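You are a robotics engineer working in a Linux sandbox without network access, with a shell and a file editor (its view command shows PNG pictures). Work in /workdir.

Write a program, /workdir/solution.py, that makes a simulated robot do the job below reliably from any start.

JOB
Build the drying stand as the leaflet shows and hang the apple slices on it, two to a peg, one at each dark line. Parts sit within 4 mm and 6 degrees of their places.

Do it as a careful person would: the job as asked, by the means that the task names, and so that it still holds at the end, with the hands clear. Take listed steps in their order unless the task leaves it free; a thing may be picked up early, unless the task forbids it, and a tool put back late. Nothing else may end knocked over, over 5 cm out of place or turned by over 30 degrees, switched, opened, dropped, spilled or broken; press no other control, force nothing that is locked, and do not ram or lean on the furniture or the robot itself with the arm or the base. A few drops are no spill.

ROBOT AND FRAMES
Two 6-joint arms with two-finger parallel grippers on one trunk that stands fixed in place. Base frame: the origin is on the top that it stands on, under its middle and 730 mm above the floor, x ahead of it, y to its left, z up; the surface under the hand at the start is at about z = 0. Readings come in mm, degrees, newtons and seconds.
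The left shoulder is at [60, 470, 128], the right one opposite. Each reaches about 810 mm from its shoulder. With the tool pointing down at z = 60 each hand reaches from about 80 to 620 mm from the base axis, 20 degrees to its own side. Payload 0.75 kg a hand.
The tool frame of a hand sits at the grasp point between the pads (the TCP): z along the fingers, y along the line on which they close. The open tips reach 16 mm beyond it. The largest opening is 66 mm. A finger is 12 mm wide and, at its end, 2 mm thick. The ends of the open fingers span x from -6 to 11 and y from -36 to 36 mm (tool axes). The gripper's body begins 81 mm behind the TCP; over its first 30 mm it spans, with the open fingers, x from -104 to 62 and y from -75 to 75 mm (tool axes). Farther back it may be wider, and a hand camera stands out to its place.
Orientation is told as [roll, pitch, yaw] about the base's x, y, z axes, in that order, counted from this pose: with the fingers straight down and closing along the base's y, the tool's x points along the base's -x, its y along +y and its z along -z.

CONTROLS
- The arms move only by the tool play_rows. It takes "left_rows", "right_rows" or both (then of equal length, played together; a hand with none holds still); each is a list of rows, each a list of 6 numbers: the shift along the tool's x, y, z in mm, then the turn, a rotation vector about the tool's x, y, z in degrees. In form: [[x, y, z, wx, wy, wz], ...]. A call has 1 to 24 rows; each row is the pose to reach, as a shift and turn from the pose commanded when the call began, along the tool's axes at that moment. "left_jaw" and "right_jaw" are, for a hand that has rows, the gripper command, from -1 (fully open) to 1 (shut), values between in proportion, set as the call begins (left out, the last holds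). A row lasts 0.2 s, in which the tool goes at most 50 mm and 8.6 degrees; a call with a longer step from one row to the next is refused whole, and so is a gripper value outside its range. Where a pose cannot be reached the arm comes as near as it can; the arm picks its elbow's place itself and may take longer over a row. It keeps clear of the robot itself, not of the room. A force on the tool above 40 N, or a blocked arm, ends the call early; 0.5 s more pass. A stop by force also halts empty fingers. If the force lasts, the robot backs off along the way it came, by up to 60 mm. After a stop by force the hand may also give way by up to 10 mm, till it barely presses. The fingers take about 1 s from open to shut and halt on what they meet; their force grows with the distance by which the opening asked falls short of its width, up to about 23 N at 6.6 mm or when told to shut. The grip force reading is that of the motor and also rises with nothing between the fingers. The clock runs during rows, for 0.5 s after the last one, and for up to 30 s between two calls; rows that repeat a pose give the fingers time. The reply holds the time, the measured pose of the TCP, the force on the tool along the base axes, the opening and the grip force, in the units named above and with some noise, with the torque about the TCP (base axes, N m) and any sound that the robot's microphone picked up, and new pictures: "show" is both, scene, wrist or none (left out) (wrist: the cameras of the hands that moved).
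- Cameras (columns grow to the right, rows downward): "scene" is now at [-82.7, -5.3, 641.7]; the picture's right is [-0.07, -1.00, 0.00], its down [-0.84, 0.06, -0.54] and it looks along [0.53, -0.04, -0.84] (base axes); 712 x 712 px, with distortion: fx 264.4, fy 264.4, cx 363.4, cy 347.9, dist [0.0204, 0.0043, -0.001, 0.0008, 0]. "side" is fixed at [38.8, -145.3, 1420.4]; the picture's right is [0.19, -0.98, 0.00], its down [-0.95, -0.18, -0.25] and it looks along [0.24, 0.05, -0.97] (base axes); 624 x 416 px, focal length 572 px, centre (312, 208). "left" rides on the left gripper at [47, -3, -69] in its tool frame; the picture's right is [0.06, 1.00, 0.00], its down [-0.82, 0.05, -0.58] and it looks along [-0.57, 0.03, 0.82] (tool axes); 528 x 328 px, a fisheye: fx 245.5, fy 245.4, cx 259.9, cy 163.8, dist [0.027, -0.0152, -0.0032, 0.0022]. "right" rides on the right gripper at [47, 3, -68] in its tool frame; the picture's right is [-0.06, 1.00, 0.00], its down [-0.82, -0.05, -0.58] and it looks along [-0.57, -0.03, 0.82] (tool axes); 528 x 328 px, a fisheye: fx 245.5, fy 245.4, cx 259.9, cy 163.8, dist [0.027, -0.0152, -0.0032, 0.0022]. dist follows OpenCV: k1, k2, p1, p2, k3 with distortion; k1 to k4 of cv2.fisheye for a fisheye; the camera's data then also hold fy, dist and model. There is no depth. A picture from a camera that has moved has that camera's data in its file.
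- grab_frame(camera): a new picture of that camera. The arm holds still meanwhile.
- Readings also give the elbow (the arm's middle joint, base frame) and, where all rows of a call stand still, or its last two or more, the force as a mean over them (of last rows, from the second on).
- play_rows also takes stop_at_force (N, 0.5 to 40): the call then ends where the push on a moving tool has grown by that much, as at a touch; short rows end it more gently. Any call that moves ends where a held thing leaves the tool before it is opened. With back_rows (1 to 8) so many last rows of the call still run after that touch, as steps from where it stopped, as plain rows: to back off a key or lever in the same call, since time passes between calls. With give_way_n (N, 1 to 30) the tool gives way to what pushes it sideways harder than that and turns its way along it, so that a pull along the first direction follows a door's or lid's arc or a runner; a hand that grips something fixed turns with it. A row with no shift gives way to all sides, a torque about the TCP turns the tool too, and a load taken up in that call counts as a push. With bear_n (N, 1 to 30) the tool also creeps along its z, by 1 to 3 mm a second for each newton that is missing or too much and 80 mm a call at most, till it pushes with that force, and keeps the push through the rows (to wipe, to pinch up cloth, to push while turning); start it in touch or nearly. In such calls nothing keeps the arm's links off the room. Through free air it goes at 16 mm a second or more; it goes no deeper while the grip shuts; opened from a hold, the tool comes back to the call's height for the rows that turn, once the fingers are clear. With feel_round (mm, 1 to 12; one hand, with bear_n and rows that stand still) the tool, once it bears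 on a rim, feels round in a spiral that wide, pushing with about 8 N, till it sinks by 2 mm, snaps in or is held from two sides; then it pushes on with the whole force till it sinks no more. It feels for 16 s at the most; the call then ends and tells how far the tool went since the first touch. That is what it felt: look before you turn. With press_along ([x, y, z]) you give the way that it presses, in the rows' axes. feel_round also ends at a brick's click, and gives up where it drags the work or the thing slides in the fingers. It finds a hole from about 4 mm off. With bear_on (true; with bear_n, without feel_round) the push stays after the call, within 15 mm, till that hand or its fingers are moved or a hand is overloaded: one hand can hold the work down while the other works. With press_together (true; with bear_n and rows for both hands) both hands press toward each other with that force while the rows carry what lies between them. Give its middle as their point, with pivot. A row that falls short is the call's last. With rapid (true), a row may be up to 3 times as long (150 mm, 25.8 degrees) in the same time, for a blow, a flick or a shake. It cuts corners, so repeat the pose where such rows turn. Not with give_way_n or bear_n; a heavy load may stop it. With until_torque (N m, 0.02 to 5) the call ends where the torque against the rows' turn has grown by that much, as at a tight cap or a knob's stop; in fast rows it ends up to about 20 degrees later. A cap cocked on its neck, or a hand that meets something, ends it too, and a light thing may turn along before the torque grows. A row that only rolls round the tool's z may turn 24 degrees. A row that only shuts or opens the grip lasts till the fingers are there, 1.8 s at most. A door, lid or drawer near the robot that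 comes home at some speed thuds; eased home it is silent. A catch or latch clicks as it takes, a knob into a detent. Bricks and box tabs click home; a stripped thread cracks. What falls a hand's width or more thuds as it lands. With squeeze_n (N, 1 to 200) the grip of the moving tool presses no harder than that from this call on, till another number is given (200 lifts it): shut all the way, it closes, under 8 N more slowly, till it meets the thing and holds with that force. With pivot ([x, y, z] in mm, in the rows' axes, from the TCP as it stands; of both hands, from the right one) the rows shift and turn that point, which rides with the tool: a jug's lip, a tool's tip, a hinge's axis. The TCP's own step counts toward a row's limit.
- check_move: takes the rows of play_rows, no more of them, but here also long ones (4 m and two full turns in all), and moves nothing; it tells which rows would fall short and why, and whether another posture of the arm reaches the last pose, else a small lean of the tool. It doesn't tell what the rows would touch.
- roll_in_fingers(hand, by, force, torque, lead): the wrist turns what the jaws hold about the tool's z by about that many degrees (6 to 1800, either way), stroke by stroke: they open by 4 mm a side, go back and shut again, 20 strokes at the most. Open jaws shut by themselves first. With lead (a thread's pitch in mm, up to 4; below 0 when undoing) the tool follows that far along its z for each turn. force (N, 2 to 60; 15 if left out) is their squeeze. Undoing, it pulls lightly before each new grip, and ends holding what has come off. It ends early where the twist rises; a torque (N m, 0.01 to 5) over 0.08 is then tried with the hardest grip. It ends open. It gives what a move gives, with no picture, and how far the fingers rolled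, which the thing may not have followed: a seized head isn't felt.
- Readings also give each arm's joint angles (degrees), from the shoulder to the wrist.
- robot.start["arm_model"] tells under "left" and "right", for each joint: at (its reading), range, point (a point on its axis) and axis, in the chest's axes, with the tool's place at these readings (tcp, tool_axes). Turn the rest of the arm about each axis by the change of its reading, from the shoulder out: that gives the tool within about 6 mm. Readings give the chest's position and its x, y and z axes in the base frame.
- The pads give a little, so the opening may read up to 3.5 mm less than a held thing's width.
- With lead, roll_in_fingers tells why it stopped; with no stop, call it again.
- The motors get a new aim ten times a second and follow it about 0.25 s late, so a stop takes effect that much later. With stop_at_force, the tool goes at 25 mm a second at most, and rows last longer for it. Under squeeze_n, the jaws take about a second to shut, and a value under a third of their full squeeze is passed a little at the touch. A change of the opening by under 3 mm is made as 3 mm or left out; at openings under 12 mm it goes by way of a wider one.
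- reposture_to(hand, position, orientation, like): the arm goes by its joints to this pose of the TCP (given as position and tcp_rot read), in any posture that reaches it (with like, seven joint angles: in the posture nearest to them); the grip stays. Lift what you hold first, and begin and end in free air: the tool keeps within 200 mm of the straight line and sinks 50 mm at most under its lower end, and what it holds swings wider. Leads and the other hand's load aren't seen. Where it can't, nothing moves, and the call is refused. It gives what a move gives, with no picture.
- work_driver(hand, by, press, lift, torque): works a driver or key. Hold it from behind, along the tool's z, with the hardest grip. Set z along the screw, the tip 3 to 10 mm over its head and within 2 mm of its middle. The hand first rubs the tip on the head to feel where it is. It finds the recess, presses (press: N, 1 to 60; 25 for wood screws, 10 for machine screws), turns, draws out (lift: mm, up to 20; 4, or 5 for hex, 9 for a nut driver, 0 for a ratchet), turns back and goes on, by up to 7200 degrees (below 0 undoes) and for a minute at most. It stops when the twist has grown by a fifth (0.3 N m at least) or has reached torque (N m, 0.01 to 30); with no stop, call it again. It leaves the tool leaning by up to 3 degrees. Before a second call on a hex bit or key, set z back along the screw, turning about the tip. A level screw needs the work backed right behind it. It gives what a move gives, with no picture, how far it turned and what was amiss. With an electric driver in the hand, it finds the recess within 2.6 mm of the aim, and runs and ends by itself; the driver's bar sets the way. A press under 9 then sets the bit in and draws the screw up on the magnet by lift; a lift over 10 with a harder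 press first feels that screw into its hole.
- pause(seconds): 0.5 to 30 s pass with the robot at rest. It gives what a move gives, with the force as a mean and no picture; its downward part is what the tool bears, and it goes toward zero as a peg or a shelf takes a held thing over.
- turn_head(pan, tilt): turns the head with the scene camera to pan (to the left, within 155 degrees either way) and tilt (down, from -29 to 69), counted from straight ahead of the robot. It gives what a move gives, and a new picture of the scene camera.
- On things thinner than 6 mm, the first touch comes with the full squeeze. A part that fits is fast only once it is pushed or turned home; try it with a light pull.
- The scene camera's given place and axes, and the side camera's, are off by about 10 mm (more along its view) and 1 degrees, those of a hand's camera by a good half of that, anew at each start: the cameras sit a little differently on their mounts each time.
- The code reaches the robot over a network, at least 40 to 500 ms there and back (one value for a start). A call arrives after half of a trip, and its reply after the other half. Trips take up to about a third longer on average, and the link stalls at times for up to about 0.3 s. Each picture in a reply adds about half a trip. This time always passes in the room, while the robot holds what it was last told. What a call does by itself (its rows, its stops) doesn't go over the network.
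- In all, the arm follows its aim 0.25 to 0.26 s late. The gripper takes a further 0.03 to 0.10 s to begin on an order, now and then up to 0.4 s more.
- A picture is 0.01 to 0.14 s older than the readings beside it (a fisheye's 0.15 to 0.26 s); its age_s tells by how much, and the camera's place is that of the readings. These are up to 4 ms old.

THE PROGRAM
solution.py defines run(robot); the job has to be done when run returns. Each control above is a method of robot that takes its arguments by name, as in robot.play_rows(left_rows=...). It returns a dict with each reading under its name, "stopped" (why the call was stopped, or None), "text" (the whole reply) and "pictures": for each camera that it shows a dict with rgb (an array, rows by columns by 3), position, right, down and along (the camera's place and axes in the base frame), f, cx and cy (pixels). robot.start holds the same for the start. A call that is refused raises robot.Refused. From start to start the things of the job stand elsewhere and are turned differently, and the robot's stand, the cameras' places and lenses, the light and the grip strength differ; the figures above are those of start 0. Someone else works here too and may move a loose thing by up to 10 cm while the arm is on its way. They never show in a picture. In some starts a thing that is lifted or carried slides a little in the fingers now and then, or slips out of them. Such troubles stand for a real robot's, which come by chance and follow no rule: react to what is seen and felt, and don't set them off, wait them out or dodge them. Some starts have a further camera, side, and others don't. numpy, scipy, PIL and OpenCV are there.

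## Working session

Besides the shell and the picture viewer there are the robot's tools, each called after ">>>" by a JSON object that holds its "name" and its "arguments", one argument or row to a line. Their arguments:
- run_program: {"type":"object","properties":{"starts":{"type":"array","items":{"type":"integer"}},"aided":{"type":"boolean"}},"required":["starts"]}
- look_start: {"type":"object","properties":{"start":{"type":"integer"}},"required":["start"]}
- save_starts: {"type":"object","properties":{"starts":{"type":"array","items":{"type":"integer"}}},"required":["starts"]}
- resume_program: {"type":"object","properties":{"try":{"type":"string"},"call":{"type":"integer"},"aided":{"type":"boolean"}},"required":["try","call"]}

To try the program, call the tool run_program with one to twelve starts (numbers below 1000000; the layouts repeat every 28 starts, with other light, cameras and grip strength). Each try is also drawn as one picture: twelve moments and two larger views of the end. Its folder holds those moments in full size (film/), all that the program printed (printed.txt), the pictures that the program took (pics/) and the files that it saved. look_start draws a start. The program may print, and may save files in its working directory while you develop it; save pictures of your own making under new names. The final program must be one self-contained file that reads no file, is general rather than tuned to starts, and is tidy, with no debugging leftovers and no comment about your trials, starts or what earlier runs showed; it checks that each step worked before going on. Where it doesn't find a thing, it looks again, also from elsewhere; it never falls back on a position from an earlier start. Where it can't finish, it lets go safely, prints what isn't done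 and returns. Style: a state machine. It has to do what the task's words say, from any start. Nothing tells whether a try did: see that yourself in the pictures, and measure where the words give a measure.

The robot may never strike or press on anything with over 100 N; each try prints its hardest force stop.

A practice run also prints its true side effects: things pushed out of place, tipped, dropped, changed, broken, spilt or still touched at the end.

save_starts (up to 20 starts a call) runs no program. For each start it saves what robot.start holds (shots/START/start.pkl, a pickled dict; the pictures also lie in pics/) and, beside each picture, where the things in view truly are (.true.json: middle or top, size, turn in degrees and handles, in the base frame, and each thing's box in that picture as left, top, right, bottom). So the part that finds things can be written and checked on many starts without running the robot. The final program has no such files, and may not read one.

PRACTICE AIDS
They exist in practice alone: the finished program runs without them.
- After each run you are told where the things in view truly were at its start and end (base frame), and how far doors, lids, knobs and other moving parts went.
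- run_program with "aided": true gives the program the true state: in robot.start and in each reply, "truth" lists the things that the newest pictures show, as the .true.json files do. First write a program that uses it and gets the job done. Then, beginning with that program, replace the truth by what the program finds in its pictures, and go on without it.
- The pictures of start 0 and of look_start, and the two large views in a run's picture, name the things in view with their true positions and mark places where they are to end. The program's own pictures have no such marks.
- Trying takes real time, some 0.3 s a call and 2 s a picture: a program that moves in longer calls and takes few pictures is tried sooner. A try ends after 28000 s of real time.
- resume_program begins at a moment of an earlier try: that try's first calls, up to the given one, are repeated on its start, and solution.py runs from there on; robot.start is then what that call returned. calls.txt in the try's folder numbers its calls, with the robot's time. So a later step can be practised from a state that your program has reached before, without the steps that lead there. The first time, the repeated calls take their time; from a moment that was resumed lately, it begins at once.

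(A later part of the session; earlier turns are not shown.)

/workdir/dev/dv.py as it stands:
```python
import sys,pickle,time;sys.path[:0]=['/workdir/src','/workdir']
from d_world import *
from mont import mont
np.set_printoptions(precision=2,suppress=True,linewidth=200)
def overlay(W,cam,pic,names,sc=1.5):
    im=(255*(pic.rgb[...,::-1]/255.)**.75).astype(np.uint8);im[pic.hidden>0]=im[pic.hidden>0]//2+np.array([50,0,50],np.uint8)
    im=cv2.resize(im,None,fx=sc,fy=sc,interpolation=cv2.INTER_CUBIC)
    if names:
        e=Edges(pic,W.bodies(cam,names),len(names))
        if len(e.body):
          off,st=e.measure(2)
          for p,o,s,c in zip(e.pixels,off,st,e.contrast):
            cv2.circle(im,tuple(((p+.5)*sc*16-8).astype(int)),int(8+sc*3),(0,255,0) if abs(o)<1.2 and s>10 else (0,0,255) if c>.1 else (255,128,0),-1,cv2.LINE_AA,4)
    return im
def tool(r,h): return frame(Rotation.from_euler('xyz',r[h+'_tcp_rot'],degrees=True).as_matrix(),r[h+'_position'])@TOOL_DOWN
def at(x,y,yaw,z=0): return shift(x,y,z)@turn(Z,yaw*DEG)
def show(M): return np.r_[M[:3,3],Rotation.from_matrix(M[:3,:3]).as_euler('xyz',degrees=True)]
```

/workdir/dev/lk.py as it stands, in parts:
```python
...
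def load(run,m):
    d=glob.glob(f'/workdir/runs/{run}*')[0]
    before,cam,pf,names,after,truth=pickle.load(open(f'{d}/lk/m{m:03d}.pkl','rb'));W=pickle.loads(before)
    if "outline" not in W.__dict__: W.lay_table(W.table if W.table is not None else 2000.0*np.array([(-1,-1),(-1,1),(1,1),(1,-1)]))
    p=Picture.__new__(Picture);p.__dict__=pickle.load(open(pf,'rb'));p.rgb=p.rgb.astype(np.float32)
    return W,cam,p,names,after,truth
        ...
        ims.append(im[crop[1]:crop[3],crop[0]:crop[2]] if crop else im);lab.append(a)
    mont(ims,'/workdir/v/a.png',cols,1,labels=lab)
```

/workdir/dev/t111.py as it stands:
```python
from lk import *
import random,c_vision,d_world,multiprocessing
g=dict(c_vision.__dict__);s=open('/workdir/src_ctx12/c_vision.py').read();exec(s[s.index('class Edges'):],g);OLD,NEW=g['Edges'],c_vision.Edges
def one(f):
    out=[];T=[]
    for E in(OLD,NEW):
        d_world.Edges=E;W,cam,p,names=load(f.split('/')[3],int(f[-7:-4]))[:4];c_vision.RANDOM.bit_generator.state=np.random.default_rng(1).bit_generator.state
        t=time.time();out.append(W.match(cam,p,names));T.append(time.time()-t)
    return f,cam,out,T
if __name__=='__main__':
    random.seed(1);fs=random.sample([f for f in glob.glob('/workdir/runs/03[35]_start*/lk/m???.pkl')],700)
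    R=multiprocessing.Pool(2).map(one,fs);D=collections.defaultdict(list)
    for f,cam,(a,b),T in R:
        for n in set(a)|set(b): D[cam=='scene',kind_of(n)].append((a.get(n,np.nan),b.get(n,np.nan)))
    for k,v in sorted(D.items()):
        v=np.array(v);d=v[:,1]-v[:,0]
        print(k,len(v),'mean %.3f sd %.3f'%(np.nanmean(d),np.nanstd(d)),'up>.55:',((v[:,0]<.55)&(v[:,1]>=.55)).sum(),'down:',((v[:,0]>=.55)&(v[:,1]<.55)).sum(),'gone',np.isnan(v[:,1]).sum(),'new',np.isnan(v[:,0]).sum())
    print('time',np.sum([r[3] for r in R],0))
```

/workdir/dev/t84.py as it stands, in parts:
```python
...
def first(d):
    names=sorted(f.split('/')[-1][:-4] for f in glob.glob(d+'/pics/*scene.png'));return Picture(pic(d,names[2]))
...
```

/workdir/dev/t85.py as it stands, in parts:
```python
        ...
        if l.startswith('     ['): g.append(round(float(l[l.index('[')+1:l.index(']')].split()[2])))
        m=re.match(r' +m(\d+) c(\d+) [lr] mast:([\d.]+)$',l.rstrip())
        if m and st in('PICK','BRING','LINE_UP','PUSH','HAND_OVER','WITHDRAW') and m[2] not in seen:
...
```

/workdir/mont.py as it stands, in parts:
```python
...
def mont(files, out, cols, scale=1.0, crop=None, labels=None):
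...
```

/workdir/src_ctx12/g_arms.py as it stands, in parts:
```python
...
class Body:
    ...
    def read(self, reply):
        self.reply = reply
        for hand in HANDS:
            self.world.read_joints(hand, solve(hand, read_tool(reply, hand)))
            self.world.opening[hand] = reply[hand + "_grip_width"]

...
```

```bash
cd /workdir/dev; cat > t112.py <<'E'
from t111 import *
def run(d):
    L=[l.split() for l in open(d+'/log.txt') if l.startswith('   m')][:70];out=[]
    for a,b in zip(L,L[1:]):
        if a[1]==b[1] and len(a)==len(b)==4 and a[3][:4]==b[3][:4]=='foot' and float(a[3][5:])>float(b[3][5:])+0.0:
            try: r=[one(d+'/lk/m%03d.pkl'%int(x[0][1:]))[2] for x in(a,b)]
            except Exception: continue
            W=[load(d.split('/')[-1],int(x[0][1:]))[0].seat['foot'] for x in(a,b)]
            if gap(*W)[1]>90: out.append('%s %.2f/%.2f>%.2f/%.2f'%(a[2],r[0][0]['foot'],r[1][0]['foot'],r[0][1]['foot'],r[1][1]['foot']))
    return d[-8:]+' '+' | '.join(out)
if __name__=='__main__':
    for r in multiprocessing.Pool(2).imap(run,sorted(glob.glob('/workdir/runs/03[35]_start*'))): print(r)
E
time OMP_NUM_THREADS=1 python t112.py
```

```text
start108 s 1.00/0.82>1.00/0.82 | l 0.99/0.74>0.99/0.74 | r 0.98/0.56>0.98/0.56 | r 0.99/0.73>0.99/0.73
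start109 s 0.92/0.72>0.92/0.72 | r 0.98/0.51>0.98/0.51 | r 0.97/0.63>0.97/0.63
start110 s 0.91/0.76>0.91/0.76 | l 0.99/0.70>0.99/0.70 | r 0.98/0.56>0.98/0.56 | r 0.98/0.66>0.98/0.66
start111 s 1.00/0.83>1.00/0.83 | l 0.98/0.48>0.98/0.48 | r 0.98/0.61>0.98/0.61 | r 0.98/0.60>0.98/0.60
start112 s 1.00/0.79>1.00/0.79 | l 0.98/0.68>0.98/0.68 | r 0.98/0.54>0.98/0.54 | r 0.99/0.71>0.99/0.71
start113 s 1.00/0.82>1.00/0.82 | l 0.98/0.57>0.98/0.57 | r 0.98/0.70>0.98/0.70 | r 0.98/0.60>0.98/0.60
start114 s 0.99/0.80>0.99/0.80 | l 0.98/0.66>0.98/0.66 | r 0.98/0.56>0.98/0.56 | r 0.95/0.65>0.95/0.65
start115 s 0.91/0.74>0.91/0.74 | l 0.97/0.90>0.97/0.90 | r 0.99/0.60>0.99/0.60 | r 0.97/0.62>0.97/0.62
start116 s 1.00/0.80>1.00/0.80 | l 0.97/0.74>0.97/0.74 | r 0.99/0.54>0.99/0.54 | r 0.99/0.70>0.99/0.70
start117 s 0.98/0.83>0.98/0.83 | l 0.96/0.61>0.96/0.61 | r 0.98/0.57>0.98/0.57 | r 0.97/0.66>0.97/0.66
start118 s 1.00/0.82>1.00/0.82 | l 0.99/0.57>0.99/0.57 | r 0.99/0.72>0.99/0.72 | r 0.99/0.64>0.99/0.64
start119 s 0.99/0.82>0.99/0.82 | l 0.98/0.67>0.98/0.67 | r 0.99/0.59>0.99/0.59 | r 0.98/0.73>0.98/0.73
start120 s 0.74/0.56>0.74/0.56 | l 0.99/0.62>0.99/0.62 | r 0.98/0.58>0.98/0.58 | r 0.97/0.63>0.97/0.63
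start121 s 1.00/0.81>1.00/0.81 | l 0.98/0.50>0.98/0.50 | r 0.98/0.69>0.98/0.69 | r 0.98/0.55>0.98/0.55
start122 s 1.00/0.82>1.00/0.82 | l 0.99/0.53>0.99/0.53 | r 0.98/0.63>0.98/0.63 | r 0.98/0.60>0.98/0.60
start123 s 0.99/0.81>0.99/0.81 | l 0.99/0.61>0.99/0.61 | r 0.99/0.55>0.99/0.55 | r 0.98/0.72>0.98/0.72
start124 s 1.00/0.81>1.00/0.81 | l 0.96/0.51>0.96/0.51 | r 0.99/0.67>0.99/0.67 | r 0.99/0.61>0.99/0.61
start125 s 0.99/0.78>0.99/0.78 | l 0.92/0.59>0.92/0.59 | r 0.98/0.60>0.98/0.60 | r 0.99/0.55>0.99/0.55
start126 s 0.99/0.82>0.99/0.82 | l 0.98/0.55>0.98/0.55 | r 0.98/0.69>0.98/0.69 | r 0.98/0.62>0.98/0.62
start127 s 0.98/0.81>0.98/0.81 | l 0.98/0.71>0.98/0.71 | r 0.99/0.49>0.99/0.49 | r 0.97/0.68>0.97/0.68
start128 s 1.00/0.84>1.00/0.84 | l 0.97/0.72>0.97/0.72 | r 0.99/0.59>0.99/0.59 | r 0.98/0.73>0.98/0.73
start129 s 1.00/0.83>1.00/0.83 | l 0.97/0.56>0.97/0.56 | r 0.98/0.73>0.98/0.73 | r 0.97/0.60>0.97/0.60
start130 s 1.00/0.81>1.00/0.81 | l 0.99/0.62>0.99/0.62 | r 0.98/0.71>0.98/0.71 | r 0.98/0.67>0.98/0.67
start131 s 0.99/0.81>0.99/0.81 | l 0.98/0.78>0.98/0.78 | r 0.99/0.61>0.99/0.61 | r 0.99/0.71>0.99/0.71
real	0m13.997s
user	0m22.128s
sys	0m1.125s
```

```bash
cd /workdir; cp dev/stub.py solution.py; cat solution.py; df -h /workdir | tail -1
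```

```text
import sys
sys.path.insert(0, '/workdir/dev')
import hook


def run(robot):
    hook.run(robot)
/dev/vda        252G   31G   51G  38% /
```

>>> {"name": "run_program", "arguments": {
  "starts": [123,151,136,138,140,155,150,132,133,134,135,137]
}}

```text
start 123: the program ran to its end; ended at 1072 s after 523 calls; force stops 0; side effects: none; picture: runs/036_start123/film.png
truly, at the start (base frame, mm): drying stand foot middle [423.0, -174.0, 29.0], turned 179.0 degrees; forked mast middle [172.0, 107.0, 73.0], turned -65.0 degrees; cross bar middle [112.0, -122.0, 15.0], turned -87.0 degrees; drying peg middle [325.0, 192.0, 27.0], turned -89.0 degrees; cored apple slice middle [214.0, -331.0, 38.0], turned -90.0 degrees; cored apple slice middle [215.0, -411.0, 38.0], turned -90.0 degrees; drying peg middle [326.0, 148.0, 27.0], turned -89.0 degrees; cored apple slice middle [258.0, -331.0, 38.0], turned -90.0 degrees; cored apple slice middle [259.0, -411.0, 38.0], turned -90.0 degrees; drying peg middle [327.0, 108.0, 27.0], turned -89.0 degrees; cored apple slice middle [302.0, -330.0, 38.0], turned -90.0 degrees; cored apple slice middle [303.0, -410.0, 38.0], turned -90.0 degrees; drying peg middle [328.0, 66.0, 27.0], turned -89.0 degrees; cored apple slice middle [346.0, -330.0, 38.0], turned -90.0 degrees; cored apple slice middle [347.0, -410.0, 38.0], turned -90.0 degrees; peg rest middle [317.0, 128.0, 14.0], turned -89.0 degrees
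truly, at the end (base frame, mm): drying stand foot middle [423.0, -174.0, 29.0], turned 179.0 degrees; forked mast middle [421.0, -228.0, 97.0], turned 179.0 degrees; cross bar middle [421.0, -226.0, 155.0], turned -1.0 degrees; drying peg middle [296.0, -166.0, 148.0], turned -175.0 degrees; cored apple slice middle [295.0, -175.0, 143.0], turned -177.0 degrees; cored apple slice middle [380.0, -178.0, 143.0], turned -6.0 degrees; drying peg middle [380.0, -168.0, 148.0], turned -179.0 degrees; cored apple slice middle [467.0, -179.0, 143.0], turned -180.0 degrees; cored apple slice middle [549.0, -181.0, 143.0], turned 0.0 degrees; drying peg middle [467.0, -170.0, 148.0], turned -180.0 degrees; cored apple slice middle [551.0, -135.0, 138.0], turned 20.0 degrees; cored apple slice middle [383.0, -131.0, 138.0], turned 178.0 degrees; drying peg middle [548.0, -171.0, 148.0], turned 174.0 degrees; cored apple slice middle [467.0, -132.0, 138.0], turned -179.0 degrees; cored apple slice middle [296.0, -129.0, 138.0], turned -178.0 degrees; slice rack middle [281.0, -370.0, 12.0], turned -89.0 degrees
undone [] end DONE 14 calls 523 real 1246

start 151: the program ran to its end; ended at 1140 s after 538 calls; force stops 0; side effects: none; picture: runs/036_start151/film.png
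truly, at the start (base frame, mm): drying stand foot middle [423.0, -174.0, 29.0], turned 179.0 degrees; forked mast middle [172.0, 107.0, 73.0], turned -65.0 degrees; cross bar middle [112.0, -122.0, 15.0], turned -87.0 degrees; drying peg middle [325.0, 192.0, 27.0], turned -89.0 degrees; cored apple slice middle [214.0, -331.0, 38.0], turned -90.0 degrees; cored apple slice middle [215.0, -411.0, 38.0], turned -90.0 degrees; drying peg middle [326.0, 148.0, 27.0], turned -89.0 degrees; cored apple slice middle [258.0, -331.0, 38.0], turned -90.0 degrees; cored apple slice middle [259.0, -411.0, 38.0], turned -90.0 degrees; drying peg middle [327.0, 108.0, 27.0], turned -89.0 degrees; cored apple slice middle [302.0, -330.0, 38.0], turned -90.0 degrees; cored apple slice middle [303.0, -410.0, 38.0], turned -90.0 degrees; drying peg middle [328.0, 66.0, 27.0], turned -89.0 degrees; cored apple slice middle [346.0, -330.0, 38.0], turned -90.0 degrees; cored apple slice middle [347.0, -410.0, 38.0], turned -90.0 degrees; leaflet middle [548.0, 152.0, 133.0], turned -93.0 degrees
truly, at the end (base frame, mm): drying stand foot middle [423.0, -174.0, 29.0], turned 179.0 degrees; forked mast middle [422.0, -228.0, 97.0], turned 179.0 degrees; cross bar middle [421.0, -226.0, 155.0], turned -1.0 degrees; drying peg middle [297.0, -166.0, 148.0], turned -179.0 degrees; cored apple slice middle [296.0, -175.0, 143.0], turned -179.0 degrees; cored apple slice middle [380.0, -176.0, 143.0], turned -177.0 degrees; drying peg middle [380.0, -168.0, 148.0], turned -179.0 degrees; cored apple slice middle [469.0, -179.0, 143.0], turned 179.0 degrees; cored apple slice middle [548.0, -181.0, 143.0], turned 5.0 degrees; drying peg middle [469.0, -170.0, 148.0], turned 176.0 degrees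; cored apple slice middle [549.0, -137.0, 138.0], turned 17.0 degrees; cored apple slice middle [382.0, -131.0, 138.0], turned 175.0 degrees; drying peg middle [547.0, -172.0, 148.0], turned 174.0 degrees; cored apple slice middle [471.0, -133.0, 138.0], turned 179.0 degrees; cored apple slice middle [297.0, -130.0, 138.0], turned 3.0 degrees; slice rack middle [281.0, -370.0, 12.0], turned -90.0 degrees
undone [] end DONE 14 calls 538 real 1312

start 136: the program ran to its end; ended at 1112 s after 511 calls; force stops 0; side effects: none; picture: runs/036_start136/film.png
truly, at the start (base frame, mm): drying stand foot middle [429.0, -169.0, 29.0], turned 174.0 degrees; forked mast middle [56.0, -130.0, 73.0], turned -70.0 degrees; cross bar middle [157.0, -94.0, 15.0], turned -94.0 degrees; drying peg middle [248.0, 250.0, 27.0], turned -60.0 degrees; cored apple slice middle [215.0, -358.0, 38.0], turned -85.0 degrees; cored apple slice middle [222.0, -437.0, 38.0], turned -85.0 degrees; drying peg middle [270.0, 212.0, 27.0], turned -60.0 degrees; cored apple slice middle [259.0, -354.0, 38.0], turned -85.0 degrees; cored apple slice middle [266.0, -433.0, 38.0], turned -85.0 degrees; drying peg middle [290.0, 177.0, 27.0], turned -60.0 degrees; cored apple slice middle [303.0, -350.0, 38.0], turned -85.0 degrees; cored apple slice middle [310.0, -430.0, 38.0], turned -85.0 degrees; drying peg middle [311.0, 141.0, 27.0], turned -60.0 degrees; cored apple slice middle [347.0, -346.0, 38.0], turned -85.0 degrees; cored apple slice middle [354.0, -426.0, 38.0], turned -85.0 degrees; leaflet middle [505.0, 186.0, 133.0], turned -85.0 degrees
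truly, at the end (base frame, mm): drying stand foot middle [429.0, -169.0, 29.0], turned 174.0 degrees; forked mast middle [422.0, -223.0, 97.0], turned 174.0 degrees; cross bar middle [422.0, -221.0, 155.0], turned -6.0 degrees; drying peg middle [304.0, -151.0, 148.0], turned 175.0 degrees; cored apple slice middle [550.0, -186.0, 143.0], turned -3.0 degrees; cored apple slice middle [384.0, -170.0, 143.0], turned -10.0 degrees; drying peg middle [386.0, -159.0, 148.0], turned 176.0 degrees; cored apple slice middle [473.0, -179.0, 143.0], turned 177.0 degrees; cored apple slice middle [305.0, -162.0, 143.0], turned -5.0 degrees; drying peg middle [474.0, -169.0, 148.0], turned 175.0 degrees; cored apple slice middle [555.0, -139.0, 138.0], turned -176.0 degrees; cored apple slice middle [391.0, -124.0, 138.0], turned 173.0 degrees; drying peg middle [551.0, -177.0, 148.0], turned 144.0 degrees; cored apple slice middle [478.0, -134.0, 138.0], turned 4.0 degrees; cored apple slice middle [309.0, -115.0, 138.0], turned 174.0 degrees; slice rack middle [283.0, -392.0, 12.0], turned -85.0 degrees
undone [] end DONE 14 calls 511 real 1241

start 138: the program ran to its end; ended at 1229 s after 596 calls; force stops 0; side effects: none; picture: runs/036_start138/film.png
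truly, at the start (base frame, mm): drying stand foot middle [558.0, -209.0, 29.0], turned -163.0 degrees; forked mast middle [260.0, 55.0, 73.0], turned -59.0 degrees; cross bar middle [348.0, 112.0, 15.0], turned 84.0 degrees; drying peg middle [461.0, 180.0, 27.0], turned -87.0 degrees; cored apple slice middle [331.0, -417.0, 38.0], turned -92.0 degrees; cored apple slice middle [329.0, -497.0, 38.0], turned -92.0 degrees; drying peg middle [464.0, 136.0, 27.0], turned -87.0 degrees; cored apple slice middle [375.0, -418.0, 38.0], turned -92.0 degrees; cored apple slice middle [373.0, -498.0, 38.0], turned -92.0 degrees; drying peg middle [467.0, 96.0, 27.0], turned -87.0 degrees; cored apple slice middle [419.0, -420.0, 38.0], turned -92.0 degrees; cored apple slice middle [417.0, -500.0, 38.0], turned -92.0 degrees; drying peg middle [469.0, 54.0, 27.0], turned -87.0 degrees; cored apple slice middle [463.0, -421.0, 38.0], turned -92.0 degrees; cored apple slice middle [461.0, -501.0, 38.0], turned -92.0 degrees; peg rest middle [455.0, 115.0, 14.0], turned -87.0 degrees
truly, at the end (base frame, mm): drying stand foot middle [558.0, -209.0, 29.0], turned -163.0 degrees; forked mast middle [574.0, -260.0, 97.0], turned -163.0 degrees; cross bar middle [573.0, -259.0, 155.0], turned 17.0 degrees; drying peg middle [438.0, -241.0, 148.0], turned 17.0 degrees; cored apple slice middle [681.0, -175.0, 143.0], turned 33.0 degrees; cored apple slice middle [516.0, -226.0, 143.0], turned 22.0 degrees; drying peg middle [512.0, -218.0, 148.0], turned 22.0 degrees; cored apple slice middle [599.0, -199.0, 143.0], turned 26.0 degrees; cored apple slice middle [441.0, -250.0, 143.0], turned 22.0 degrees; drying peg middle [597.0, -191.0, 148.0], turned -156.0 degrees;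 cored apple slice middle [668.0, -129.0, 138.0], turned 37.0 degrees; cored apple slice middle [499.0, -182.0, 138.0], turned 20.0 degrees; drying peg middle [677.0, -166.0, 148.0], turned -161.0 degrees; cored apple slice middle [583.0, -157.0, 138.0], turned 25.0 degrees; cored apple slice middle [428.0, -205.0, 138.0], turned 22.0 degrees; slice rack middle [394.0, -459.0, 12.0], turned -92.0 degrees
undone [] end DONE 14 calls 596 real 1431

start 140: the program ran to its end; ended at 1134 s after 557 calls; force stops 0; side effects: none; picture: runs/036_start140/film.png
truly, at the start (base frame, mm): drying stand foot middle [497.0, -120.0, 29.0], turned 180.0 degrees; forked mast middle [362.0, 287.0, 73.0], turned 162.0 degrees; cross bar middle [190.0, -94.0, 15.0], turned 88.0 degrees; drying peg middle [334.0, 147.0, 27.0], turned -101.0 degrees; cored apple slice middle [424.0, -364.0, 38.0], turned -103.0 degrees; cored apple slice middle [406.0, -442.0, 38.0], turned -103.0 degrees; drying peg middle [326.0, 104.0, 27.0], turned -101.0 degrees; cored apple slice middle [467.0, -374.0, 38.0], turned -103.0 degrees; cored apple slice middle [449.0, -451.0, 38.0], turned -103.0 degrees; drying peg middle [318.0, 65.0, 27.0], turned -101.0 degrees; cored apple slice middle [510.0, -383.0, 38.0], turned -103.0 degrees; cored apple slice middle [492.0, -461.0, 38.0], turned -103.0 degrees; drying peg middle [310.0, 24.0, 27.0], turned -101.0 degrees; cored apple slice middle [553.0, -393.0, 38.0], turned -103.0 degrees; cored apple slice middle [535.0, -471.0, 38.0], turned -103.0 degrees; peg rest middle [312.0, 86.0, 14.0], turned -101.0 degrees
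truly, at the end (base frame, mm): drying stand foot middle [497.0, -120.0, 29.0], turned 180.0 degrees; forked mast middle [497.0, -174.0, 97.0], turned 180.0 degrees; cross bar middle [496.0, -172.0, 155.0], turned 180.0 degrees; drying peg middle [371.0, -114.0, 148.0], turned 179.0 degrees; cored apple slice middle [623.0, -124.0, 143.0], turned 19.0 degrees; cored apple slice middle [454.0, -123.0, 143.0], turned -175.0 degrees; drying peg middle [453.0, -114.0, 148.0], turned -172.0 degrees; cored apple slice middle [541.0, -123.0, 143.0], turned 9.0 degrees; cored apple slice middle [371.0, -124.0, 143.0], turned -178.0 degrees; drying peg middle [541.0, -115.0, 148.0], turned 179.0 degrees; cored apple slice middle [622.0, -78.0, 138.0], turned 4.0 degrees; cored apple slice middle [453.0, -79.0, 138.0], turned 9.0 degrees; drying peg middle [622.0, -115.0, 148.0], turned 178.0 degrees; cored apple slice middle [540.0, -79.0, 138.0], turned 11.0 degrees; cored apple slice middle [370.0, -80.0, 138.0], turned 6.0 degrees; slice rack middle [477.0, -417.0, 12.0], turned -103.0 degrees
undone [] end DONE 14 calls 557 real 1358

start 155: the program ran to its end; ended at 1325 s after 611 calls; force stops 0; side effects: none; picture: runs/036_start155/film.png
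truly, at the start (base frame, mm): drying stand foot middle [552.0, -181.0, 29.0], turned -173.0 degrees; forked mast middle [230.0, -189.0, 73.0], turned -164.0 degrees; cross bar middle [305.0, 21.0, 15.0], turned -174.0 degrees; drying peg middle [456.0, 218.0, 27.0], turned -118.0 degrees; cored apple slice middle [399.0, -453.0, 38.0], turned -63.0 degrees; cored apple slice middle [436.0, -525.0, 38.0], turned -63.0 degrees; drying peg middle [436.0, 180.0, 27.0], turned -118.0 degrees; cored apple slice middle [439.0, -433.0, 38.0], turned -63.0 degrees; cored apple slice middle [475.0, -505.0, 38.0], turned -63.0 degrees; drying peg middle [417.0, 144.0, 27.0], turned -118.0 degrees; cored apple slice middle [478.0, -413.0, 38.0], turned -63.0 degrees; cored apple slice middle [514.0, -485.0, 38.0], turned -63.0 degrees; drying peg middle [397.0, 107.0, 27.0], turned -118.0 degrees; cored apple slice middle [517.0, -393.0, 38.0], turned -63.0 degrees; cored apple slice middle [553.0, -465.0, 38.0], turned -63.0 degrees; peg rest middle [417.0, 167.0, 14.0], turned -118.0 degrees
truly, at the end (base frame, mm): drying stand foot middle [552.0, -181.0, 29.0], turned -173.0 degrees; forked mast middle [558.0, -234.0, 97.0], turned -173.0 degrees; cross bar middle [557.0, -232.0, 155.0], turned -173.0 degrees; drying peg middle [426.0, -191.0, 148.0], turned 8.0 degrees; cored apple slice middle [508.0, -188.0, 143.0], turned 14.0 degrees; cored apple slice middle [428.0, -199.0, 143.0], turned 13.0 degrees; drying peg middle [506.0, -181.0, 148.0], turned 11.0 degrees; cored apple slice middle [675.0, -169.0, 143.0], turned 24.0 degrees; cored apple slice middle [598.0, -181.0, 143.0], turned 19.0 degrees; drying peg middle [596.0, -170.0, 148.0], turned 5.0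 degrees; cored apple slice middle [503.0, -146.0, 138.0], turned 13.0 degrees; cored apple slice middle [667.0, -125.0, 138.0], turned 19.0 degrees; drying peg middle [673.0, -161.0, 148.0], turned 13.0 degrees; cored apple slice middle [422.0, -155.0, 138.0], turned 11.0 degrees; cored apple slice middle [593.0, -135.0, 138.0], turned 17.0 degrees; slice rack middle [474.0, -460.0, 12.0], turned -63.0 degrees
undone [] end DONE 14 calls 611 real 1487

start 150: the program ran to its end; ended at 1232 s after 555 calls; force stops 0; side effects: none; picture: runs/036_start150/film.png
truly, at the start (base frame, mm): drying stand foot middle [441.0, -90.0, 29.0], turned -94.0 degrees; forked mast middle [305.0, 167.0, 73.0], turned 2.0 degrees; cross bar middle [222.0, -65.0, 15.0], turned 98.0 degrees; drying peg middle [445.0, 311.0, 27.0], turned -101.0 degrees; cored apple slice middle [348.0, -372.0, 38.0], turned -99.0 degrees; cored apple slice middle [336.0, -451.0, 38.0], turned -99.0 degrees; drying peg middle [437.0, 269.0, 27.0], turned -101.0 degrees; cored apple slice middle [392.0, -379.0, 38.0], turned -99.0 degrees; cored apple slice middle [380.0, -458.0, 38.0], turned -99.0 degrees; drying peg middle [430.0, 229.0, 27.0], turned -101.0 degrees; cored apple slice middle [435.0, -385.0, 38.0], turned -99.0 degrees; cored apple slice middle [424.0, -464.0, 38.0], turned -99.0 degrees; drying peg middle [422.0, 188.0, 27.0], turned -101.0 degrees; cored apple slice middle [479.0, -392.0, 38.0], turned -99.0 degrees; cored apple slice middle [467.0, -471.0, 38.0], turned -99.0 degrees; peg rest middle [424.0, 251.0, 14.0], turned -101.0 degrees
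truly, at the end (base frame, mm): drying stand foot middle [441.0, -90.0, 29.0], turned -94.0 degrees; forked mast middle [494.0, -94.0, 97.0], turned -94.0 degrees; cross bar middle [492.0, -94.0, 155.0], turned 86.0 degrees; drying peg middle [428.0, -215.0, 149.0], turned 82.0 degrees; cored apple slice middle [452.0, 34.0, 143.0], turned 93.0 degrees; cored apple slice middle [440.0, -136.0, 143.0], turned -94.0 degrees; drying peg middle [433.0, -135.0, 148.0], turned 85.0 degrees; cored apple slice middle [448.0, -49.0, 143.0], turned -89.0 degrees; cored apple slice middle [437.0, -215.0, 143.0], turned -95.0 degrees; drying peg middle [438.0, -47.0, 148.0], turned -96.0 degrees; cored apple slice middle [408.0, 37.0, 138.0], turned 92.0 degrees; cored apple slice middle [395.0, -132.0, 138.0], turned 87.0 degrees; drying peg middle [443.0, 35.0, 148.0], turned -99.0 degrees; cored apple slice middle [402.0, -46.0, 138.0], turned -91.0 degrees; cored apple slice middle [392.0, -214.0, 138.0], turned 89.0 degrees; slice rack middle [408.0, -422.0, 12.0], turned -99.0 degrees
undone [] end DONE 14 calls 555 real 1370

start 132: the program ran to its end; ended at 1135 s after 567 calls; force stops 0; side effects: none; picture: runs/036_start132/film.png
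truly, at the start (base frame, mm): drying stand foot middle [392.0, -114.0, 29.0], turned 96.0 degrees; forked mast middle [154.0, -118.0, 73.0], turned 151.0 degrees; cross bar middle [238.0, -103.0, 15.0], turned -93.0 degrees; drying peg middle [432.0, 292.0, 27.0], turned -85.0 degrees; cored apple slice middle [367.0, -403.0, 38.0], turned -65.0 degrees; cored apple slice middle [401.0, -475.0, 38.0], turned -65.0 degrees; drying peg middle [436.0, 248.0, 27.0], turned -85.0 degrees; cored apple slice middle [406.0, -384.0, 38.0], turned -65.0 degrees; cored apple slice middle [441.0, -456.0, 38.0], turned -65.0 degrees; drying peg middle [440.0, 208.0, 27.0], turned -85.0 degrees; cored apple slice middle [446.0, -365.0, 38.0], turned -65.0 degrees; cored apple slice middle [480.0, -438.0, 38.0], turned -65.0 degrees; drying peg middle [444.0, 166.0, 27.0], turned -85.0 degrees; cored apple slice middle [486.0, -346.0, 38.0], turned -65.0 degrees; cored apple slice middle [520.0, -419.0, 38.0], turned -65.0 degrees; slice rack middle [443.0, -411.0, 12.0], turned -65.0 degrees
truly, at the end (base frame, mm): drying stand foot middle [392.0, -114.0, 29.0], turned 96.0 degrees; forked mast middle [339.0, -120.0, 97.0], turned 96.0 degrees; cross bar middle [341.0, -120.0, 155.0], turned 96.0 degrees; drying peg middle [411.0, -237.0, 148.0], turned -111.0 degrees; cored apple slice middle [392.0, -159.0, 143.0], turned -84.0 degrees; cored apple slice middle [375.0, 11.0, 143.0], turned 77.0 degrees; drying peg middle [402.0, -157.0, 148.0], turned -92.0 degrees; cored apple slice middle [400.0, -238.0, 143.0], turned 95.0 degrees; cored apple slice middle [383.0, -70.0, 143.0], turned 74.0 degrees; drying peg middle [393.0, -70.0, 148.0], turned 97.0 degrees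; cored apple slice middle [439.0, -152.0, 138.0], turned 90.0 degrees; cored apple slice middle [421.0, 18.0, 138.0], turned 84.0 degrees; drying peg middle [384.0, 12.0, 148.0], turned 102.0 degrees; cored apple slice middle [446.0, -231.0, 138.0], turned 92.0 degrees; cored apple slice middle [429.0, -66.0, 138.0], turned 74.0 degrees; slice rack middle [442.0, -411.0, 12.0], turned -65.0 degrees
undone [] end DONE 14 calls 567 real 1329

start 133: the program ran to its end; ended at 1324 s after 578 calls; force stops 0; side effects: none; picture: runs/036_start133/film.png
truly, at the start (base frame, mm): drying stand foot middle [441.0, -151.0, 29.0], turned -87.0 degrees; forked mast middle [298.0, 8.0, 73.0], turned -78.0 degrees; cross bar middle [205.0, -149.0, 15.0], turned 98.0 degrees; drying peg middle [448.0, 195.0, 27.0], turned -77.0 degrees; cored apple slice middle [392.0, -432.0, 38.0], turned -88.0 degrees; cored apple slice middle [395.0, -512.0, 38.0], turned -88.0 degrees; drying peg middle [458.0, 153.0, 27.0], turned -77.0 degrees; cored apple slice middle [436.0, -430.0, 38.0], turned -88.0 degrees; cored apple slice middle [439.0, -510.0, 38.0], turned -88.0 degrees; drying peg middle [467.0, 114.0, 27.0], turned -77.0 degrees; cored apple slice middle [480.0, -428.0, 38.0], turned -88.0 degrees; cored apple slice middle [483.0, -508.0, 38.0], turned -88.0 degrees; drying peg middle [477.0, 73.0, 27.0], turned -77.0 degrees; cored apple slice middle [524.0, -426.0, 38.0], turned -88.0 degrees; cored apple slice middle [527.0, -506.0, 38.0], turned -88.0 degrees; peg rest middle [453.0, 131.0, 14.0], turned -77.0 degrees
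truly, at the end (base frame, mm): drying stand foot middle [441.0, -151.0, 29.0], turned -87.0 degrees; forked mast middle [494.0, -148.0, 97.0], turned -87.0 degrees; cross bar middle [492.0, -149.0, 155.0], turned -87.0 degrees; drying peg middle [442.0, -275.0, 148.0], turned 90.0 degrees; cored apple slice middle [447.0, -195.0, 143.0], turned -87.0 degrees; cored apple slice middle [438.0, -26.0, 143.0], turned 99.0 degrees; drying peg middle [437.0, -197.0, 148.0], turned 94.0 degrees; cored apple slice middle [451.0, -276.0, 143.0], turned 94.0 degrees; cored apple slice middle [442.0, -107.0, 143.0], turned -85.0 degrees; drying peg middle [433.0, -107.0, 148.0], turned 92.0 degrees; cored apple slice middle [400.0, -198.0, 138.0], turned 94.0 degrees; cored apple slice middle [390.0, -26.0, 138.0], turned -87.0 degrees; drying peg middle [429.0, -26.0, 148.0], turned -93.0 degrees; cored apple slice middle [407.0, -275.0, 138.0], turned -90.0 degrees; cored apple slice middle [395.0, -109.0, 138.0], turned -86.0 degrees; slice rack middle [459.0, -469.0, 12.0], turned -88.0 degrees
undone [] end DONE 14 calls 578 real 1465

start 134: the program ran to its end; ended at 1197 s after 558 calls; force stops 0; side effects: none; picture: runs/036_start134/film.png
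truly, at the start (base frame, mm): drying stand foot middle [434.0, -222.0, 29.0], turned 8.0 degrees; forked mast middle [269.0, 158.0, 73.0], turned 43.0 degrees; cross bar middle [398.0, -48.0, 15.0], turned -177.0 degrees; drying peg middle [464.0, 184.0, 27.0], turned -83.0 degrees; cored apple slice middle [232.0, -387.0, 38.0], turned -95.0 degrees; cored apple slice middle [224.0, -467.0, 38.0], turned -95.0 degrees; drying peg middle [469.0, 140.0, 27.0], turned -83.0 degrees; cored apple slice middle [275.0, -391.0, 38.0], turned -95.0 degrees; cored apple slice middle [268.0, -471.0, 38.0], turned -95.0 degrees; drying peg middle [474.0, 100.0, 27.0], turned -83.0 degrees; cored apple slice middle [319.0, -395.0, 38.0], turned -95.0 degrees; cored apple slice middle [311.0, -475.0, 38.0], turned -95.0 degrees; drying peg middle [479.0, 59.0, 27.0], turned -83.0 degrees; cored apple slice middle [363.0, -400.0, 38.0], turned -95.0 degrees; cored apple slice middle [355.0, -479.0, 38.0], turned -95.0 degrees; peg rest middle [462.0, 119.0, 14.0], turned -83.0 degrees
truly, at the end (base frame, mm): drying stand foot middle [434.0, -222.0, 29.0], turned 8.0 degrees; forked mast middle [426.0, -169.0, 97.0], turned 8.0 degrees; cross bar middle [426.0, -170.0, 155.0], turned -172.0 degrees; drying peg middle [309.0, -245.0, 148.0], turned -175.0 degrees; cored apple slice middle [557.0, -202.0, 143.0], turned -179.0 degrees; cored apple slice middle [389.0, -226.0, 143.0], turned -175.0 degrees; drying peg middle [390.0, -233.0, 148.0], turned -170.0 degrees; cored apple slice middle [477.0, -212.0, 143.0], turned 8.0 degrees; cored apple slice middle [307.0, -235.0, 143.0], turned 8.0 degrees; drying peg middle [479.0, -221.0, 148.0], turned 4.0 degrees; cored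 apple slice middle [561.0, -246.0, 138.0], turned 5.0 degrees; cored apple slice middle [396.0, -268.0, 138.0], turned -169.0 degrees; drying peg middle [558.0, -211.0, 148.0], turned 3.0 degrees; cored apple slice middle [484.0, -258.0, 138.0], turned -173.0 degrees; cored apple slice middle [313.0, -282.0, 138.0], turned -171.0 degrees; slice rack middle [293.0, -433.0, 12.0], turned -95.0 degrees
undone [] end DONE 14 calls 558 real 1356

start 135: the program ran to its end; ended at 1141 s after 586 calls; force stops 0; side effects: none; picture: runs/036_start135/film.png
truly, at the start (base frame, mm): drying stand foot middle [403.0, -136.0, 29.0], turned 87.0 degrees; forked mast middle [206.0, -50.0, 73.0], turned 20.0 degrees; cross bar middle [234.0, -449.0, 15.0], turned 89.0 degrees; drying peg middle [393.0, 222.0, 27.0], turned -87.0 degrees; cored apple slice middle [367.0, -390.0, 38.0], turned -102.0 degrees; cored apple slice middle [351.0, -468.0, 38.0], turned -102.0 degrees; drying peg middle [396.0, 179.0, 27.0], turned -87.0 degrees; cored apple slice middle [410.0, -399.0, 38.0], turned -102.0 degrees; cored apple slice middle [394.0, -477.0, 38.0], turned -102.0 degrees; drying peg middle [398.0, 138.0, 27.0], turned -87.0 degrees; cored apple slice middle [453.0, -407.0, 38.0], turned -102.0 degrees; cored apple slice middle [437.0, -486.0, 38.0], turned -102.0 degrees; drying peg middle [401.0, 96.0, 27.0], turned -87.0 degrees; cored apple slice middle [496.0, -416.0, 38.0], turned -102.0 degrees; cored apple slice middle [480.0, -495.0, 38.0], turned -102.0 degrees; peg rest middle [387.0, 158.0, 14.0], turned -87.0 degrees
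truly, at the end (base frame, mm): drying stand foot middle [403.0, -136.0, 29.0], turned 87.0 degrees; forked mast middle [350.0, -133.0, 97.0], turned -93.0 degrees; cross bar middle [352.0, -133.0, 155.0], turned -93.0 degrees; drying peg middle [401.0, -260.0, 148.0], turned 115.0 degrees; cored apple slice middle [409.0, -11.0, 143.0], turned 65.0 degrees; cored apple slice middle [397.0, -184.0, 143.0], turned -93.0 degrees; drying peg middle [406.0, -184.0, 148.0], turned 113.0 degrees; cored apple slice middle [402.0, -94.0, 143.0], turned 78.0 degrees; cored apple slice middle [392.0, -261.0, 143.0], turned 85.0 degrees; drying peg middle [411.0, -93.0, 148.0], turned 81.0 degrees; cored apple slice middle [451.0, -14.0, 138.0], turned 65.0 degrees; cored apple slice middle [443.0, -188.0, 138.0], turned 82.0 degrees; drying peg middle [416.0, -12.0, 148.0], turned 91.0 degrees; cored apple slice middle [448.0, -97.0, 138.0], turned 79.0 degrees; cored apple slice middle [437.0, -262.0, 138.0], turned -93.0 degrees; slice rack middle [423.0, -442.0, 12.0], turned -102.0 degrees
undone [] end DONE 14 calls 586 real 1282

start 137: the program ran to its end; ended at 1120 s after 559 calls; force stops 0; side effects: none; picture: runs/036_start137/film.png
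truly, at the start (base frame, mm): drying stand foot middle [568.0, -225.0, 29.0], turned -171.0 degrees; forked mast middle [461.0, -71.0, 73.0], turned -177.0 degrees; cross bar middle [215.0, -85.0, 15.0], turned -80.0 degrees; drying peg middle [384.0, 222.0, 27.0], turned -73.0 degrees; cored apple slice middle [373.0, -427.0, 38.0], turned -77.0 degrees; cored apple slice middle [391.0, -505.0, 38.0], turned -77.0 degrees; drying peg middle [397.0, 181.0, 27.0], turned -73.0 degrees; cored apple slice middle [416.0, -417.0, 38.0], turned -77.0 degrees; cored apple slice middle [434.0, -495.0, 38.0], turned -77.0 degrees; drying peg middle [408.0, 142.0, 27.0], turned -73.0 degrees; cored apple slice middle [459.0, -407.0, 38.0], turned -77.0 degrees; cored apple slice middle [477.0, -485.0, 38.0], turned -77.0 degrees; drying peg middle [420.0, 102.0, 27.0], turned -73.0 degrees; cored apple slice middle [501.0, -397.0, 38.0], turned -77.0 degrees; cored apple slice middle [519.0, -475.0, 38.0], turned -77.0 degrees; peg rest middle [393.0, 158.0, 14.0], turned -73.0 degrees
truly, at the end (base frame, mm): drying stand foot middle [568.0, -225.0, 29.0], turned -171.0 degrees; forked mast middle [577.0, -278.0, 97.0], turned -171.0 degrees; cross bar middle [576.0, -276.0, 155.0], turned -171.0 degrees; drying peg middle [443.0, -239.0, 148.0], turned 11.0 degrees; cored apple slice middle [524.0, -236.0, 143.0], turned 14.0 degrees; cored apple slice middle [690.0, -207.0, 143.0], turned 21.0 degrees; drying peg middle [524.0, -226.0, 148.0], turned 12.0 degrees; cored apple slice middle [445.0, -248.0, 143.0], turned 14.0 degrees; cored apple slice middle [615.0, -222.0, 143.0], turned 28.0 degrees; drying peg middle [612.0, -212.0, 148.0], turned -171.0 degrees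; cored apple slice middle [518.0, -191.0, 138.0], turned -171.0 degrees; cored apple slice middle [683.0, -163.0, 138.0], turned 24.0 degrees; drying peg middle [689.0, -200.0, 148.0], turned -165.0 degrees; cored apple slice middle [438.0, -203.0, 138.0], turned 14.0 degrees; cored apple slice middle [608.0, -177.0, 138.0], turned 27.0 degrees; slice rack middle [446.0, -451.0, 12.0], turned -77.0 degrees
undone [] end DONE 14 calls 559 real 1260
```

```bash
cd /workdir; for d in runs/036_start*; do echo "$d: $(grep '^==' $d/log.txt | awk '{print $5}' | grep -E 'WITHDRAW|RECOVER|CHECK|ADJUST|SEEK|PUT_DOWN|HAND_OVER' | sort | uniq -c | tr -s ' \n' ' ')"; grep '^Trouble' $d/log.txt | cut -c1-120 | uniq -c; done
```

```text
runs/036_start123:  1 CHECK 1 WITHDRAW 
runs/036_start132:  3 CHECK 2 HAND_OVER 1 RECOVER 
      1 Trouble in PICK: the peg2 is not where it should be
runs/036_start133:  3 HAND_OVER 1 WITHDRAW 
runs/036_start134:  3 HAND_OVER 
runs/036_start135:  1 ADJUST 3 CHECK 2 HAND_OVER 
runs/036_start136:  1 HAND_OVER 
runs/036_start137:  3 CHECK 2 HAND_OVER 1 WITHDRAW 
runs/036_start138:  4 CHECK 2 HAND_OVER 1 WITHDRAW 
runs/036_start140:  2 CHECK 1 HAND_OVER 2 WITHDRAW 
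runs/036_start150:  2 HAND_OVER 
runs/036_start151:  1 CHECK 2 WITHDRAW 
runs/036_start155:  1 CHECK 4 HAND_OVER 1 RECOVER 1 SEEK 1 WITHDRAW 
      1 Trouble in PICK: the bar is not where it should be
```

View /workdir/runs/036_start123/film.png

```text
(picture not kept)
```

```bash
cd /workdir/dev; for r in 036_start123 036_start138 036_start135; do grep -v moved ../runs/$r/log.txt | tail -8 | cut -c1-190; done; python - <<'E'
from lk import *
import re
ims=[]
for r in('036_start123','036_start138','036_start135'):
    L=open(f'/workdir/runs/{r}/log.txt').read();t=L[L.rindex('INSPECT'):]
    ms=re.findall(r'   m(\d+) c(\d+)',t);first={}
    for m,c in ms: first.setdefault(c,int(m))
    for m in list(first.values())[:2]:
        W,cam,p=load(r,m)[:3];p.hidden[:]=0;ims.append(overlay(W,cam,p,[],1.4))
mont(ims,'/workdir/v/a.png',2,1)
E
```

```text
   m297 c519 r foot:0.97 mast:0.96 bar:0.99 s0:1.00 s7:0.95 s1:0.98 s3:0.90 s4:0.97 s6:0.97 p3:0.96 s2:0.94 s5:1.00
== c519 t1060 real1237 CHOOSE slice4 outer line of peg 2 None
== c519 t1060 real1237 CHECK slice4 outer line of peg 2 None
   m298 c521 r foot:0.97 bar:0.99 s1:1.00 s3:0.31 p2:0.87 s4:0.96 s6:0.91 p3:1.00 s2:0.93 s5:0.95
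seated [-0.3 -1.2  0.   2.9  0.  -0.7]
== c521 t1065 real1241 CHOOSE peg3 hole 1 None
== c521 t1065 real1241 FINISH peg3 outer line of peg 2 None
undone []
== c593 t1218 real1423 CHECK slice5 inner line of peg 4 None
   m350 c595 r foot:0.99 mast:0.89 bar:0.92 p0:0.81 s5:0.70 s7:0.61 p1:0.43 s4:0.67 s6:0.05 p2:0.83 s1:0.77 s3:0.90 p3:0.95 s0:0.86
   m351 c595 r foot:0.98 mast:0.90 bar:0.94 p0:0.90 s5:0.68 s7:0.62 p1:0.26 s4:0.72 s6:0.70 p2:0.85 s1:0.85 s3:0.90 p3:0.95 s0:0.91
   m352 c595 r foot:0.97 mast:0.89 bar:0.94 p0:0.89 s5:0.68 s7:0.75 p1:0.19 s4:0.68 s6:0.91 p2:0.81 s1:0.88 s3:0.92 p3:0.95 s0:0.91
seated [-0.4 -0.4 -0.6 -1.9  0.   0.6]
== c595 t1224 real1428 CHOOSE slice6 outer line of peg 3 None
== c595 t1224 real1428 FINISH slice6 outer line of peg 2 None
undone []
seated [-0.  -4.4 -0.1  2.8 -0.  -2.3]
== c582 t1127 real1270 CHOOSE peg1 hole 2 None
== c582 t1127 real1270 CHECK peg1 hole 2 None
   m327 c584 r foot:1.00 mast:1.00 bar:0.98 p1:0.67 p2:0.95 s1:0.75 s3:0.99 p3:0.98 s0:0.93 s2:0.92
seated [ 0.9 -2.  -0.1 -0.1  0.   0.3]
== c584 t1132 real1275 CHOOSE slice0 inner line of peg 4 None
== c584 t1132 real1275 FINISH slice0 outer line of peg 3 None
undone []
```

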